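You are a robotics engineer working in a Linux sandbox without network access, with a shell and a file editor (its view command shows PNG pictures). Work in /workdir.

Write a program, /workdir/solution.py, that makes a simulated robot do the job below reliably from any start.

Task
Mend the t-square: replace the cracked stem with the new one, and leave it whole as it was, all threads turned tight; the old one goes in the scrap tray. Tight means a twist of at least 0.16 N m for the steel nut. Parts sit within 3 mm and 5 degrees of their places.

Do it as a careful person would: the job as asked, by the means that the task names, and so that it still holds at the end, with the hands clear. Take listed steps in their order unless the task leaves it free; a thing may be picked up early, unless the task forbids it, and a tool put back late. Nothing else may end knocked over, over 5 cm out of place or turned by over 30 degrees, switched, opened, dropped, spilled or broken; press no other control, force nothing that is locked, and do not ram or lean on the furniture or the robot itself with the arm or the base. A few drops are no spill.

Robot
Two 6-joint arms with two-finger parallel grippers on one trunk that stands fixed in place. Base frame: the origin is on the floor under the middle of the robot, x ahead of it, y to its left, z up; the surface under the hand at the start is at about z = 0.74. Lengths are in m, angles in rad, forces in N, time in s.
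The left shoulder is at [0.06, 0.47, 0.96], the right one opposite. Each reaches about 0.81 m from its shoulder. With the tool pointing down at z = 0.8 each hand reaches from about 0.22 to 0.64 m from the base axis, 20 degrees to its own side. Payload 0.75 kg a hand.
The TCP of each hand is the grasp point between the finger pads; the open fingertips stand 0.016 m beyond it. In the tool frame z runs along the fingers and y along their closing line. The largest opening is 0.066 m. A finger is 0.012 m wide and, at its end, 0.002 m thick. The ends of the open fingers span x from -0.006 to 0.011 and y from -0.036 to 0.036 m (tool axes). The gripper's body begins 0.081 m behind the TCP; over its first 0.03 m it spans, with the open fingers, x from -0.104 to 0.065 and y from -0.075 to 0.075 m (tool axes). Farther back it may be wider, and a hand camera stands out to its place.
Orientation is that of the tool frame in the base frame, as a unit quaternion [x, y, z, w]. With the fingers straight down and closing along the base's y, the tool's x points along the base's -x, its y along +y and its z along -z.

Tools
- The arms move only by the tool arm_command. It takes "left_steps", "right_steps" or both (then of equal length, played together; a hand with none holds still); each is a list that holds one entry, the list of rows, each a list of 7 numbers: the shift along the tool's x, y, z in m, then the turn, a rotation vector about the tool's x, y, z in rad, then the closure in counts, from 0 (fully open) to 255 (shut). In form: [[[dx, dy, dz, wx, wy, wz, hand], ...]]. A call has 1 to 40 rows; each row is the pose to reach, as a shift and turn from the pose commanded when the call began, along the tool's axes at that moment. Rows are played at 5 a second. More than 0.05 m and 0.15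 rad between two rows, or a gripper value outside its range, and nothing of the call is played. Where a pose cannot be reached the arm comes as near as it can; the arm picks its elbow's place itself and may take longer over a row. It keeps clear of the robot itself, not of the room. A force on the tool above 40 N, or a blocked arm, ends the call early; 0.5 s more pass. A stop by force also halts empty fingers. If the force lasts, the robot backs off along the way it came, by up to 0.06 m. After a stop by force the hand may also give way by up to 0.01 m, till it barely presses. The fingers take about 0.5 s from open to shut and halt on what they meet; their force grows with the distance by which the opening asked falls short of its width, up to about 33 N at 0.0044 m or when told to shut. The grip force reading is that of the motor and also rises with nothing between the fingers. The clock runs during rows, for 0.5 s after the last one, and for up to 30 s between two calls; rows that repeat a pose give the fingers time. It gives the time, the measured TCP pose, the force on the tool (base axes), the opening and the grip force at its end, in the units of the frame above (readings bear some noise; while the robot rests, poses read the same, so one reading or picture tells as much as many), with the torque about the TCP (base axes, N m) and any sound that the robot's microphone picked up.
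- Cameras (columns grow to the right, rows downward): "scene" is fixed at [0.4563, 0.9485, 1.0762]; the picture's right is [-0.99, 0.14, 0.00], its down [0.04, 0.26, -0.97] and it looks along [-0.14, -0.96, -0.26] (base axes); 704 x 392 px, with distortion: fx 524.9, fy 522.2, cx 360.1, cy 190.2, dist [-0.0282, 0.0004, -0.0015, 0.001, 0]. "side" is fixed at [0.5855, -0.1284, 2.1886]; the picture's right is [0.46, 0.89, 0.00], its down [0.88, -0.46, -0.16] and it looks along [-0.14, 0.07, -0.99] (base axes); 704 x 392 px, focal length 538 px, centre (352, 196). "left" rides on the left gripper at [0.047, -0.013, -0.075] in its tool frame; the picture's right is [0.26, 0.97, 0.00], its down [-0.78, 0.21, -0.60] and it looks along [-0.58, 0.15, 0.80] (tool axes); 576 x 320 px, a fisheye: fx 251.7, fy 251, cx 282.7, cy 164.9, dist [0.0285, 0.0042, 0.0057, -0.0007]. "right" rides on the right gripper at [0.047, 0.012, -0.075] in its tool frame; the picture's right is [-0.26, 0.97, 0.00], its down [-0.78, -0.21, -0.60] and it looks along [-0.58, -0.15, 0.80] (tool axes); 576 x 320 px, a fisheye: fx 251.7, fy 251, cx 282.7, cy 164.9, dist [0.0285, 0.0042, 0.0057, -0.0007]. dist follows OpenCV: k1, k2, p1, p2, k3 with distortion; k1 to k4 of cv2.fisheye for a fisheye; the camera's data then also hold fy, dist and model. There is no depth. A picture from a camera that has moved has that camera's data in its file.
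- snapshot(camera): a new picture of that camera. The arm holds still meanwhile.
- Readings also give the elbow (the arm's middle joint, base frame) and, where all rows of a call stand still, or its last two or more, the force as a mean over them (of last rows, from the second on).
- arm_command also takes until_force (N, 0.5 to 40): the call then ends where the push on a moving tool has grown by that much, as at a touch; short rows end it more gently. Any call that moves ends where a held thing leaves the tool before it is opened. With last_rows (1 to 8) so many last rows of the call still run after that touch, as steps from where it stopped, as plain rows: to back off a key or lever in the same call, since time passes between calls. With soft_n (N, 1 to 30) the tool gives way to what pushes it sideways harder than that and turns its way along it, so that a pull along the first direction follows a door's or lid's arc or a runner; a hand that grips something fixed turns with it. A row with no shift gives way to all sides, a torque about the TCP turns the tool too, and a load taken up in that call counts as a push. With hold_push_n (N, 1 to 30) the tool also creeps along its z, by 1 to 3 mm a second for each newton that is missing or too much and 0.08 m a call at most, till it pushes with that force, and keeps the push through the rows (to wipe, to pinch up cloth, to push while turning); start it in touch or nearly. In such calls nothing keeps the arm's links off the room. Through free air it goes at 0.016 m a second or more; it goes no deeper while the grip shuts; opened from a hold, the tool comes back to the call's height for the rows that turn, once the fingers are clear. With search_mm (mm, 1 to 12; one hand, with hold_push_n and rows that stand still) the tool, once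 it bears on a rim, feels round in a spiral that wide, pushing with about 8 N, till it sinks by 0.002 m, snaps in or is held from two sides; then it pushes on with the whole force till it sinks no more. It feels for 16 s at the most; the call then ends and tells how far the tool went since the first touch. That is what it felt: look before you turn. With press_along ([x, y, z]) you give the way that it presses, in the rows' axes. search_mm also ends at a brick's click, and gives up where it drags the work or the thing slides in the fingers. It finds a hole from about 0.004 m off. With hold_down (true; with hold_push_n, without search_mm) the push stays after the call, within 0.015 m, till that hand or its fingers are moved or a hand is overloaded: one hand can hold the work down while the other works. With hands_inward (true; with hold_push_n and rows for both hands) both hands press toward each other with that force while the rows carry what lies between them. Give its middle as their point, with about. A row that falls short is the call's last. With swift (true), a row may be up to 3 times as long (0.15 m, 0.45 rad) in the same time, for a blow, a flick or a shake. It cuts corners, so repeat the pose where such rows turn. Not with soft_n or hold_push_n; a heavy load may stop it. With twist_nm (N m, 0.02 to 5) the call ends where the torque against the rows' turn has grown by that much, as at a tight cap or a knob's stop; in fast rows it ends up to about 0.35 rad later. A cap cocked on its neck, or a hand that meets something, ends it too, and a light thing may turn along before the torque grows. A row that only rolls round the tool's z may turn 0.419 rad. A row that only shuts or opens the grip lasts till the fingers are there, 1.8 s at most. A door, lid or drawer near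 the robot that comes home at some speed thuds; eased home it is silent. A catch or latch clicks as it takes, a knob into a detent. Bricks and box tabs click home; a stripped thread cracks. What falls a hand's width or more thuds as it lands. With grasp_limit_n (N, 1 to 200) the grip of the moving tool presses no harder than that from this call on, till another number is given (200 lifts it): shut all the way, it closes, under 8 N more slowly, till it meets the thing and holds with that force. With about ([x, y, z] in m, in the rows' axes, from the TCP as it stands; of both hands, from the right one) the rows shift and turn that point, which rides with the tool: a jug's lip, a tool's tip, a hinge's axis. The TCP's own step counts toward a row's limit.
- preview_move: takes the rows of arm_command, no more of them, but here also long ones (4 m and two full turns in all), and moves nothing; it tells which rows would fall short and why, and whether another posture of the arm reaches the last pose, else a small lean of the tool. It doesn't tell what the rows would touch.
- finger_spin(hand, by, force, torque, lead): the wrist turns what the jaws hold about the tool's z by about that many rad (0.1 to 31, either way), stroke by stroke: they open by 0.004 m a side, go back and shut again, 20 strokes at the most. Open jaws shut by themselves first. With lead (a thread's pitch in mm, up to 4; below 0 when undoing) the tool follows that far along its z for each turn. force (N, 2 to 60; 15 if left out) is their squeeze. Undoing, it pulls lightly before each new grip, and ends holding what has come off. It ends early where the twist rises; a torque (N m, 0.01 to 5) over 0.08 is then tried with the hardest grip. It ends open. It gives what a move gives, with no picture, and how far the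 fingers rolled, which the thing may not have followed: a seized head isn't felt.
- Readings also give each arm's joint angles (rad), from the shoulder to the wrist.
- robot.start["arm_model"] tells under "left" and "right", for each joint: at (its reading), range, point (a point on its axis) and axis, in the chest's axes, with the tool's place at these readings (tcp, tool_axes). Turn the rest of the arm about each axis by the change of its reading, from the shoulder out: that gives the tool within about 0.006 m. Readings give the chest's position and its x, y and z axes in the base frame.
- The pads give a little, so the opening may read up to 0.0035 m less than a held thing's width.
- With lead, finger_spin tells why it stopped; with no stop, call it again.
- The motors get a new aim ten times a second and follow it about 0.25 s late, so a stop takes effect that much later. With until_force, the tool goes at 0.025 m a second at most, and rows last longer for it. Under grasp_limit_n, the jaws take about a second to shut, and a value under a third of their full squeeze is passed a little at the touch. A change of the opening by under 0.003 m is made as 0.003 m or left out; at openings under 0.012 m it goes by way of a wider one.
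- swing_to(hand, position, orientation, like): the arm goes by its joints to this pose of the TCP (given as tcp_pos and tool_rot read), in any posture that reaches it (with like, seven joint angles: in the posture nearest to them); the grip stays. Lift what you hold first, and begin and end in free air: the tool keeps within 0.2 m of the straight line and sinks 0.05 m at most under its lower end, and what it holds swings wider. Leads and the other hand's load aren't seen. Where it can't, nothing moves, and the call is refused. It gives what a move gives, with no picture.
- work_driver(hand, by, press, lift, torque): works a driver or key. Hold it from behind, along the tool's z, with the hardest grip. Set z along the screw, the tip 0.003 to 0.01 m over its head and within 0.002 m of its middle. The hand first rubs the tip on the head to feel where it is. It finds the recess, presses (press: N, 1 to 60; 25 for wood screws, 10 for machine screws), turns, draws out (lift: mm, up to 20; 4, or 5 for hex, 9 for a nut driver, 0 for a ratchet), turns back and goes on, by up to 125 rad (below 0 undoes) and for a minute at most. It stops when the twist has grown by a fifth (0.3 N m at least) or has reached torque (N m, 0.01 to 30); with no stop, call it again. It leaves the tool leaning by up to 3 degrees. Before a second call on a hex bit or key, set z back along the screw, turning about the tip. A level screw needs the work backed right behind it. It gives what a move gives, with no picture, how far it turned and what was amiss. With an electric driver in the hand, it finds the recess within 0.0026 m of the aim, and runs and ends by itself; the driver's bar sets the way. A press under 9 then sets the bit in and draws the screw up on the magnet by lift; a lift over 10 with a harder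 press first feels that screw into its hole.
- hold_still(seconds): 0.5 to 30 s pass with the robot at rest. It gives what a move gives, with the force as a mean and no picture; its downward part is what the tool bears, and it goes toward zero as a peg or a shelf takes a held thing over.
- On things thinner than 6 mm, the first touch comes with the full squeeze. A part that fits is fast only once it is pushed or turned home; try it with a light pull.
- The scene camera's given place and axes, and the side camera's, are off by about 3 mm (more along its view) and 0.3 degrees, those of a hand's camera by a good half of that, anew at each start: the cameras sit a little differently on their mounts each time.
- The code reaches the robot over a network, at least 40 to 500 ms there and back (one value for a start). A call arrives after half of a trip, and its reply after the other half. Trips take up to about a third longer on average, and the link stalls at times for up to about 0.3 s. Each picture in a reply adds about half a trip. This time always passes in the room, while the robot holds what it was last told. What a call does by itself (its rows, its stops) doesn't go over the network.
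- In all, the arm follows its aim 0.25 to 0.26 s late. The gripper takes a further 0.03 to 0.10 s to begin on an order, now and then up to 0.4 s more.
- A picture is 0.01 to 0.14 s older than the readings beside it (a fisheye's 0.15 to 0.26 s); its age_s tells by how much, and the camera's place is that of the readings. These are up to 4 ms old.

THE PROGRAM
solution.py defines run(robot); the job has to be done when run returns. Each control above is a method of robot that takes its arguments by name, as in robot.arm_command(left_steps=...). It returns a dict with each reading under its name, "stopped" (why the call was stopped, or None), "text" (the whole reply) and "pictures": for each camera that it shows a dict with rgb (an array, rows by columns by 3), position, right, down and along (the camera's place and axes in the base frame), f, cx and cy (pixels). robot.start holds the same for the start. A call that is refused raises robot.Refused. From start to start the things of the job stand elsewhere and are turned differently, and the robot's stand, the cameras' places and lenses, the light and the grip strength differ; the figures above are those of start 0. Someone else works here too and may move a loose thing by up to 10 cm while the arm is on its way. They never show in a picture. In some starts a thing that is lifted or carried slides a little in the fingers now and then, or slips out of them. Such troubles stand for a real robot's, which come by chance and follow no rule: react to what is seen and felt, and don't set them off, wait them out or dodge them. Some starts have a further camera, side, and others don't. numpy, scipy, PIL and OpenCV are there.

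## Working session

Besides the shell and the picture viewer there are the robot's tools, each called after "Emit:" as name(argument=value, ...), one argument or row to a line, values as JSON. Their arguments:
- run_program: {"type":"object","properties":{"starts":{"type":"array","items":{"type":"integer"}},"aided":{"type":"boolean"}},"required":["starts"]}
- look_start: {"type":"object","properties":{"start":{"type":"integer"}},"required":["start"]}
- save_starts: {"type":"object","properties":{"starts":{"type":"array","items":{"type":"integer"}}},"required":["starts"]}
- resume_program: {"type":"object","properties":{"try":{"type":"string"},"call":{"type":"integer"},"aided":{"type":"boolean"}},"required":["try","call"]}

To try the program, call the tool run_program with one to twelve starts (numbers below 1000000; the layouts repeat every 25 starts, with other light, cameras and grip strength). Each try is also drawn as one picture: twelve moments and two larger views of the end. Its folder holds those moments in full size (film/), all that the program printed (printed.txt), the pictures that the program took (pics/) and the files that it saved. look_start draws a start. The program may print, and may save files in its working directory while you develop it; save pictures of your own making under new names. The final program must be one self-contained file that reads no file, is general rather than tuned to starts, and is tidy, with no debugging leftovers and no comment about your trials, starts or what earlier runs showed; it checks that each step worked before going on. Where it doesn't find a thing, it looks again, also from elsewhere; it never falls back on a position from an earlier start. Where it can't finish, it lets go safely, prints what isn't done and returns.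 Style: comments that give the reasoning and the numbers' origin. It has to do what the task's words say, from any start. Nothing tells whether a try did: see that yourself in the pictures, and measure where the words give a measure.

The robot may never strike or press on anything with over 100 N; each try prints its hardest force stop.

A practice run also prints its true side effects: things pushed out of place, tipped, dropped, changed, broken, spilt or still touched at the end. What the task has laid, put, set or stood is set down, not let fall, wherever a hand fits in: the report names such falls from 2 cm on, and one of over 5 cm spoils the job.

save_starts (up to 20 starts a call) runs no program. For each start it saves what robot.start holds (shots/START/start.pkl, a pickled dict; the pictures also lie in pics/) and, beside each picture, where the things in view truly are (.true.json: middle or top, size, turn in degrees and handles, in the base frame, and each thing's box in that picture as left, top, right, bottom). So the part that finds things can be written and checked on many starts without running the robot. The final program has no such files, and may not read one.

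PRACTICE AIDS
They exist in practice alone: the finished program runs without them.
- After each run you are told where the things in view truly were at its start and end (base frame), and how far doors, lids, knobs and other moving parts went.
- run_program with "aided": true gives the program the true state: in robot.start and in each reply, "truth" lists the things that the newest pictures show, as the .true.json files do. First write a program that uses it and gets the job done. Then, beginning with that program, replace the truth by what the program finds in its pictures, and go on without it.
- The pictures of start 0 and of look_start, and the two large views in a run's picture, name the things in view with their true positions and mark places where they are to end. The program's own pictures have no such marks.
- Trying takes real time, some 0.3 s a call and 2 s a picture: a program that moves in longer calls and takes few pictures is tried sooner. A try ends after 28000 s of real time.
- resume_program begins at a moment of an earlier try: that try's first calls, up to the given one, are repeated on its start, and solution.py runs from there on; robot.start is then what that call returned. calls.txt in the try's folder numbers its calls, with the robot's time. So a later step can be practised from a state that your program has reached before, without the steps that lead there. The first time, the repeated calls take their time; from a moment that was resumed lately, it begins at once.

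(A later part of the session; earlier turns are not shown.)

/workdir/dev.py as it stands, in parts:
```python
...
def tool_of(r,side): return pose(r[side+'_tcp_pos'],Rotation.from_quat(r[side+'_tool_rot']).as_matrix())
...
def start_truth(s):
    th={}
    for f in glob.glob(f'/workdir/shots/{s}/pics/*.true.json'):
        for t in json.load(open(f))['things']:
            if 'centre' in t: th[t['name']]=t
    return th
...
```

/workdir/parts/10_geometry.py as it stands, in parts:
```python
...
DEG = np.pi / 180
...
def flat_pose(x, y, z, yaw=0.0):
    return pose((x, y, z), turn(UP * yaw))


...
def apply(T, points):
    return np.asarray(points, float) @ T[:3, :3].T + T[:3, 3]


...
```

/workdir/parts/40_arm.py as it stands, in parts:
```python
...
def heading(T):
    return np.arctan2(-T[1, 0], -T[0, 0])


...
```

View /workdir/v/a.png

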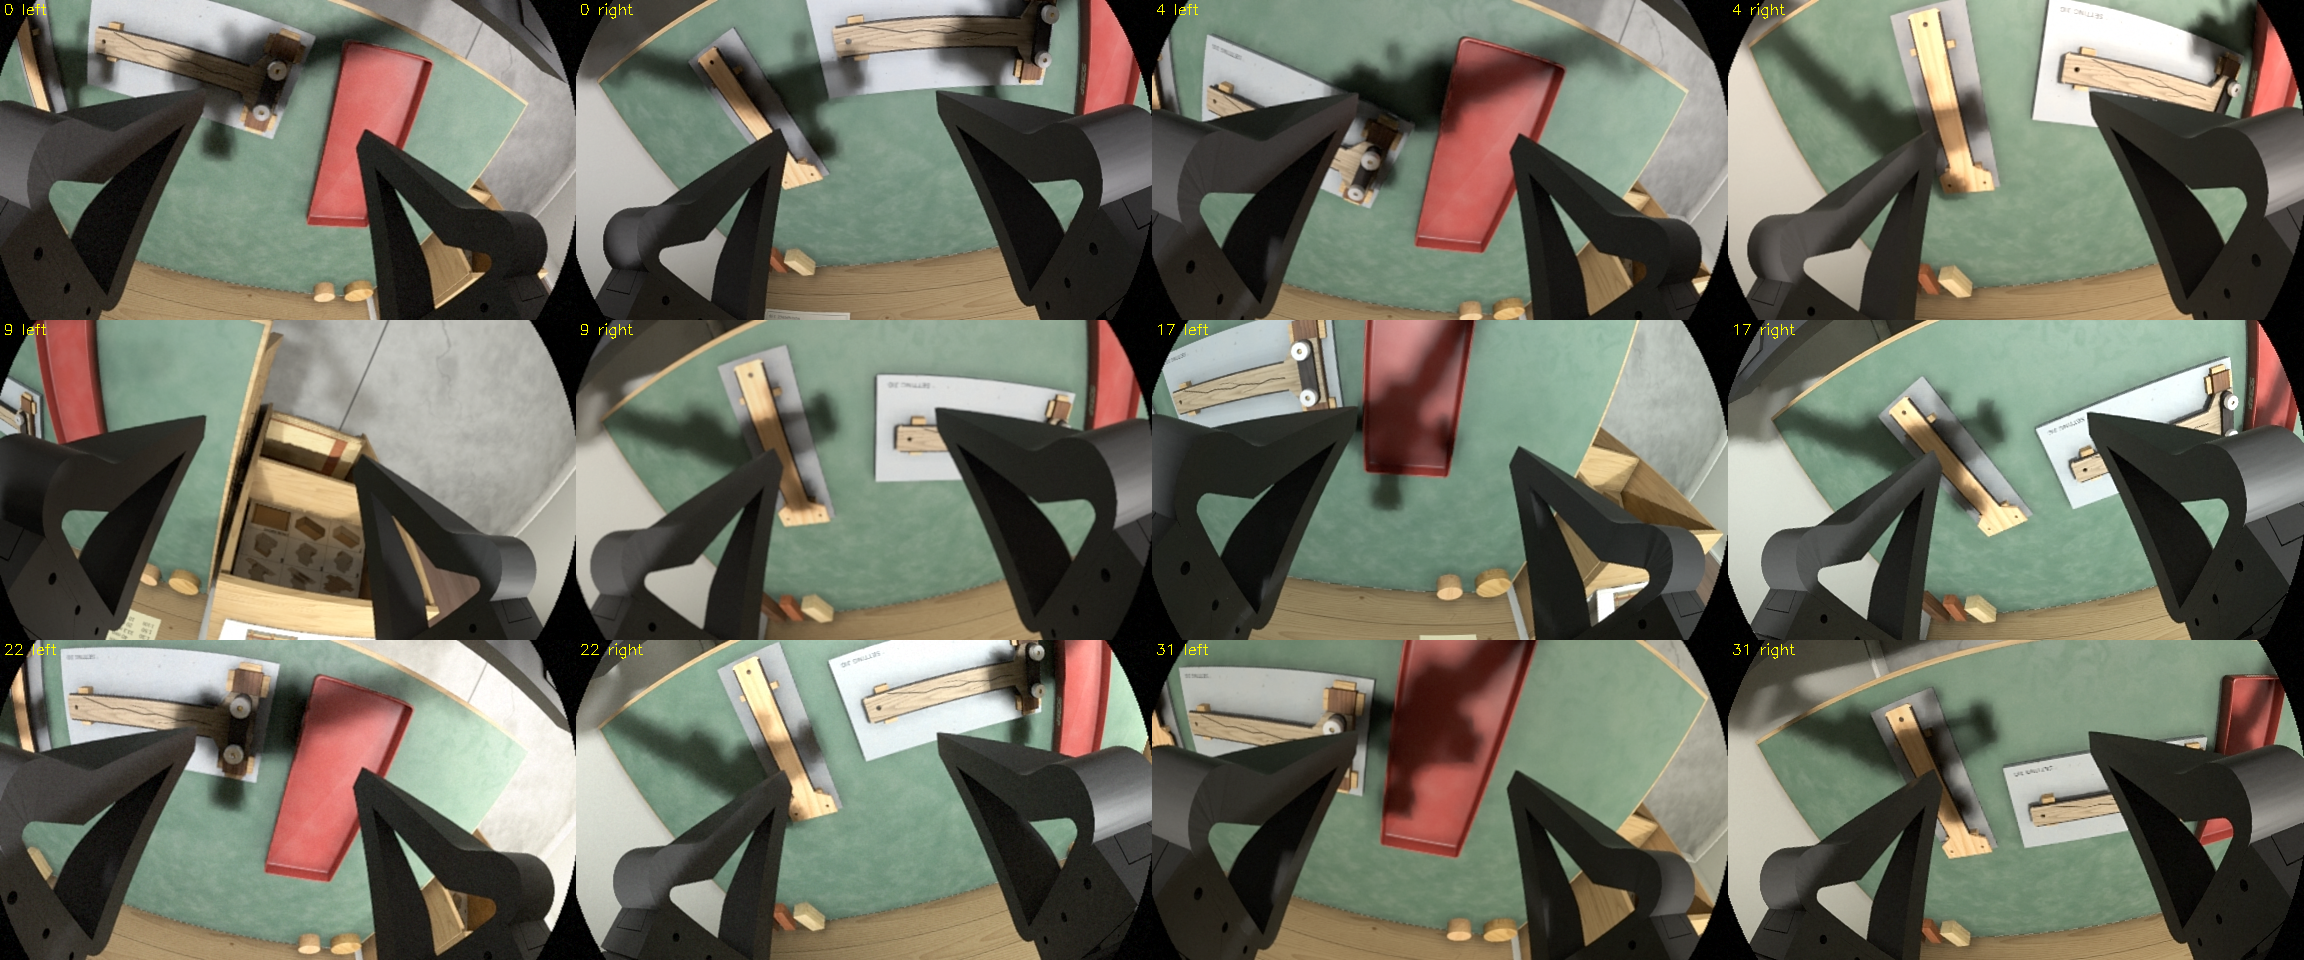

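```bash
cd /workdir && python3 - <<'E'
from dev import *
for s in range(40):
    th=start_truth(s); c=th['clamp strip']; J=flat_pose(*c['centre'][:2],0,c['yaw']*DEG); d=[np.linalg.norm(apply(J,[0,y,0])[:2]-[.06,.47]) for y in(-.032,.032)]
    st=pickle.load(open(f'shots/{s}/start.pkl','rb'))
    print(s,*( [c['centre'][:2],c['yaw'],np.round(d,3)*1e3] if s<25 else []),'L',np.round(st['left_tcp_pos'],2),'R',np.round(st['right_tcp_pos'],2),st['chest position'][2],'%.0f %.0f'%(heading(tool_of(st,'left'))/DEG,heading(tool_of(st,'right'))/DEG))
E
```

```text
0 [0.389, 0.146] -95.0 [438. 487.] L [0.32 0.15 1.04] R [ 0.34 -0.1   1.03] 0.9601 -0 0
1 [0.408, 0.208] -98.0 [408. 464.] L [0.44 0.32 1.01] R [ 0.35 -0.06  0.98] 0.9601 -0 0
2 [0.461, 0.105] -46.0 [541. 545.] L [0.37 0.2  1.05] R [ 0.33 -0.14  1.05] 0.96 0 0
3 [0.353, 0.149] -81.0 [418. 453.] L [0.31 0.16 1.07] R [ 0.33 -0.12  1.03] 0.9601 -0 0
4 [0.517, 0.046] -106.0 [595. 652.] L [0.34 0.1  0.99] R [ 0.4  -0.29  1.03] 0.96 -0 0
5 [0.481, 0.177] -88.0 [488. 539.] L [0.37 0.2  0.98] R [ 0.34 -0.09  1.02] 0.9602 -0 0
6 [0.554, 0.189] -88.0 [541. 596.] L [0.41 0.27 1.  ] R [ 0.34 -0.11  1.  ] 0.96 -0 0
7 [0.558, 0.227] -93.0 [525. 584.] L [0.36 0.21 1.06] R [ 0.28 -0.05  1.05] 0.96 -0 0
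8 [0.503, 0.188] -65.0 [509. 543.] L [0.36 0.21 1.03] R [ 0.34 -0.1   0.98] 0.96 -0 0
9 [0.528, 0.201] -104.0 [509. 571.] L [0.28 0.76 1.05] R [ 0.33 -0.11  1.02] 0.9601 0 0
10 [0.449, 0.09] -102.0 [517. 571.] L [0.34 0.11 1.01] R [ 0.32 -0.15  1.02] 0.9601 -0 0
11 [0.521, 0.146] -83.0 [540. 588.] L [0.36 0.21 1.06] R [ 0.33 -0.13  1.01] 0.9601 -0 0
12 [0.513, 0.186] -74.0 [514. 557.] L [0.36 0.25 1.05] R [ 0.28 -0.07  0.95] 0.96 0 0
13 [0.479, 0.141] -82.0 [511. 555.] L [0.37 0.2  1.04] R [ 0.27 -0.09  1.08] 0.96 -0 0
14 [0.543, 0.175] -55.0 [554. 580.] L [0.37 0.19 1.01] R [ 0.33 -0.11  1.  ] 0.96 -0 0
15 [0.461, 0.15] -104.0 [484. 542.] L [0.32 0.15 1.04] R [ 0.34 -0.08  0.98] 0.9601 -0 0
16 [0.422, 0.12] -90.0 [481. 527.] L [0.37 0.2  1.01] R [ 0.27 -0.09  1.06] 0.96 -0 0
17 [0.48, 0.215] -80.0 [468. 516.] L [0.45 0.37 1.04] R [ 0.34 -0.1   1.03] 0.9599 -0 0
18 [0.424, 0.086] -77.0 [514. 546.] L [0.27 0.11 1.07] R [ 0.38 -0.17  0.99] 0.96 -0 0
19 [0.445, 0.174] -93.0 [460. 512.] L [0.37 0.19 0.98] R [ 0.34 -0.09  0.97] 0.9599 -0 0
20 [0.497, 0.12] -85.0 [537. 583.] L [0.38 0.18 0.99] R [ 0.33 -0.13  1.04] 0.96 -0 0
21 [0.373, 0.134] -76.0 [445. 476.] L [0.32 0.14 1.  ] R [ 0.32 -0.15  1.05] 0.96 -0 0
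22 [0.39, 0.094] -86.0 [482. 520.] L [0.32 0.14 1.01] R [ 0.36 -0.21  1.06] 0.96 -0 0
23 [0.426, 0.078] -87.0 [516. 557.] L [0.27 0.1  1.07] R [ 0.35 -0.23  1.05] 0.96 -0 0
24 [0.502, 0.032] -120.0 [591. 653.] L [0.35 0.06 1.02] R [ 0.41 -0.23  0.98] 0.9601 -0 0
25 L [0.36 0.22 1.03] R [ 0.27 -0.11  1.07] 0.96 -0 0
26 L [0.33 0.25 1.03] R [ 0.34 -0.09  1.03] 0.9599 -0 0
27 L [0.38 0.18 0.99] R [ 0.34 -0.11  1.03] 0.9601 -0 0
28 L [0.32 0.14 1.02] R [ 0.28 -0.07  1.06] 0.96 -0 0
29 L [0.27 0.1  1.06] R [ 0.37 -0.2   1.03] 0.9599 -0 0
30 L [0.35 0.22 1.08] R [ 0.33 -0.13  1.01] 0.9601 -0 0
31 L [0.44 0.31 0.98] R [ 0.34 -0.09  1.01] 0.9598 -0 0
32 L [0.26 0.77 0.97] R [ 0.34 -0.08  0.98] 0.9602 0 0
33 L [0.37 0.19 0.98] R [ 0.28 -0.05  1.07] 0.9601 -0 0
34 L [0.42 0.27 1.03] R [ 0.28 -0.06  1.05] 0.9599 -0 0
35 L [0.26 0.12 1.07] R [ 0.33 -0.12  0.99] 0.9599 -0 0
36 L [0.39 0.21 1.02] R [ 0.34 -0.1   1.01] 0.96 -0 0
37 L [0.35 0.23 1.03] R [ 0.35 -0.06  1.01] 0.96 0 0
38 L [0.31 0.17 1.08] R [ 0.34 -0.08  0.98] 0.96 -0 0
39 L [0.29 0.75 1.03] R [ 0.33 -0.12  1.  ] 0.96 0 0
```

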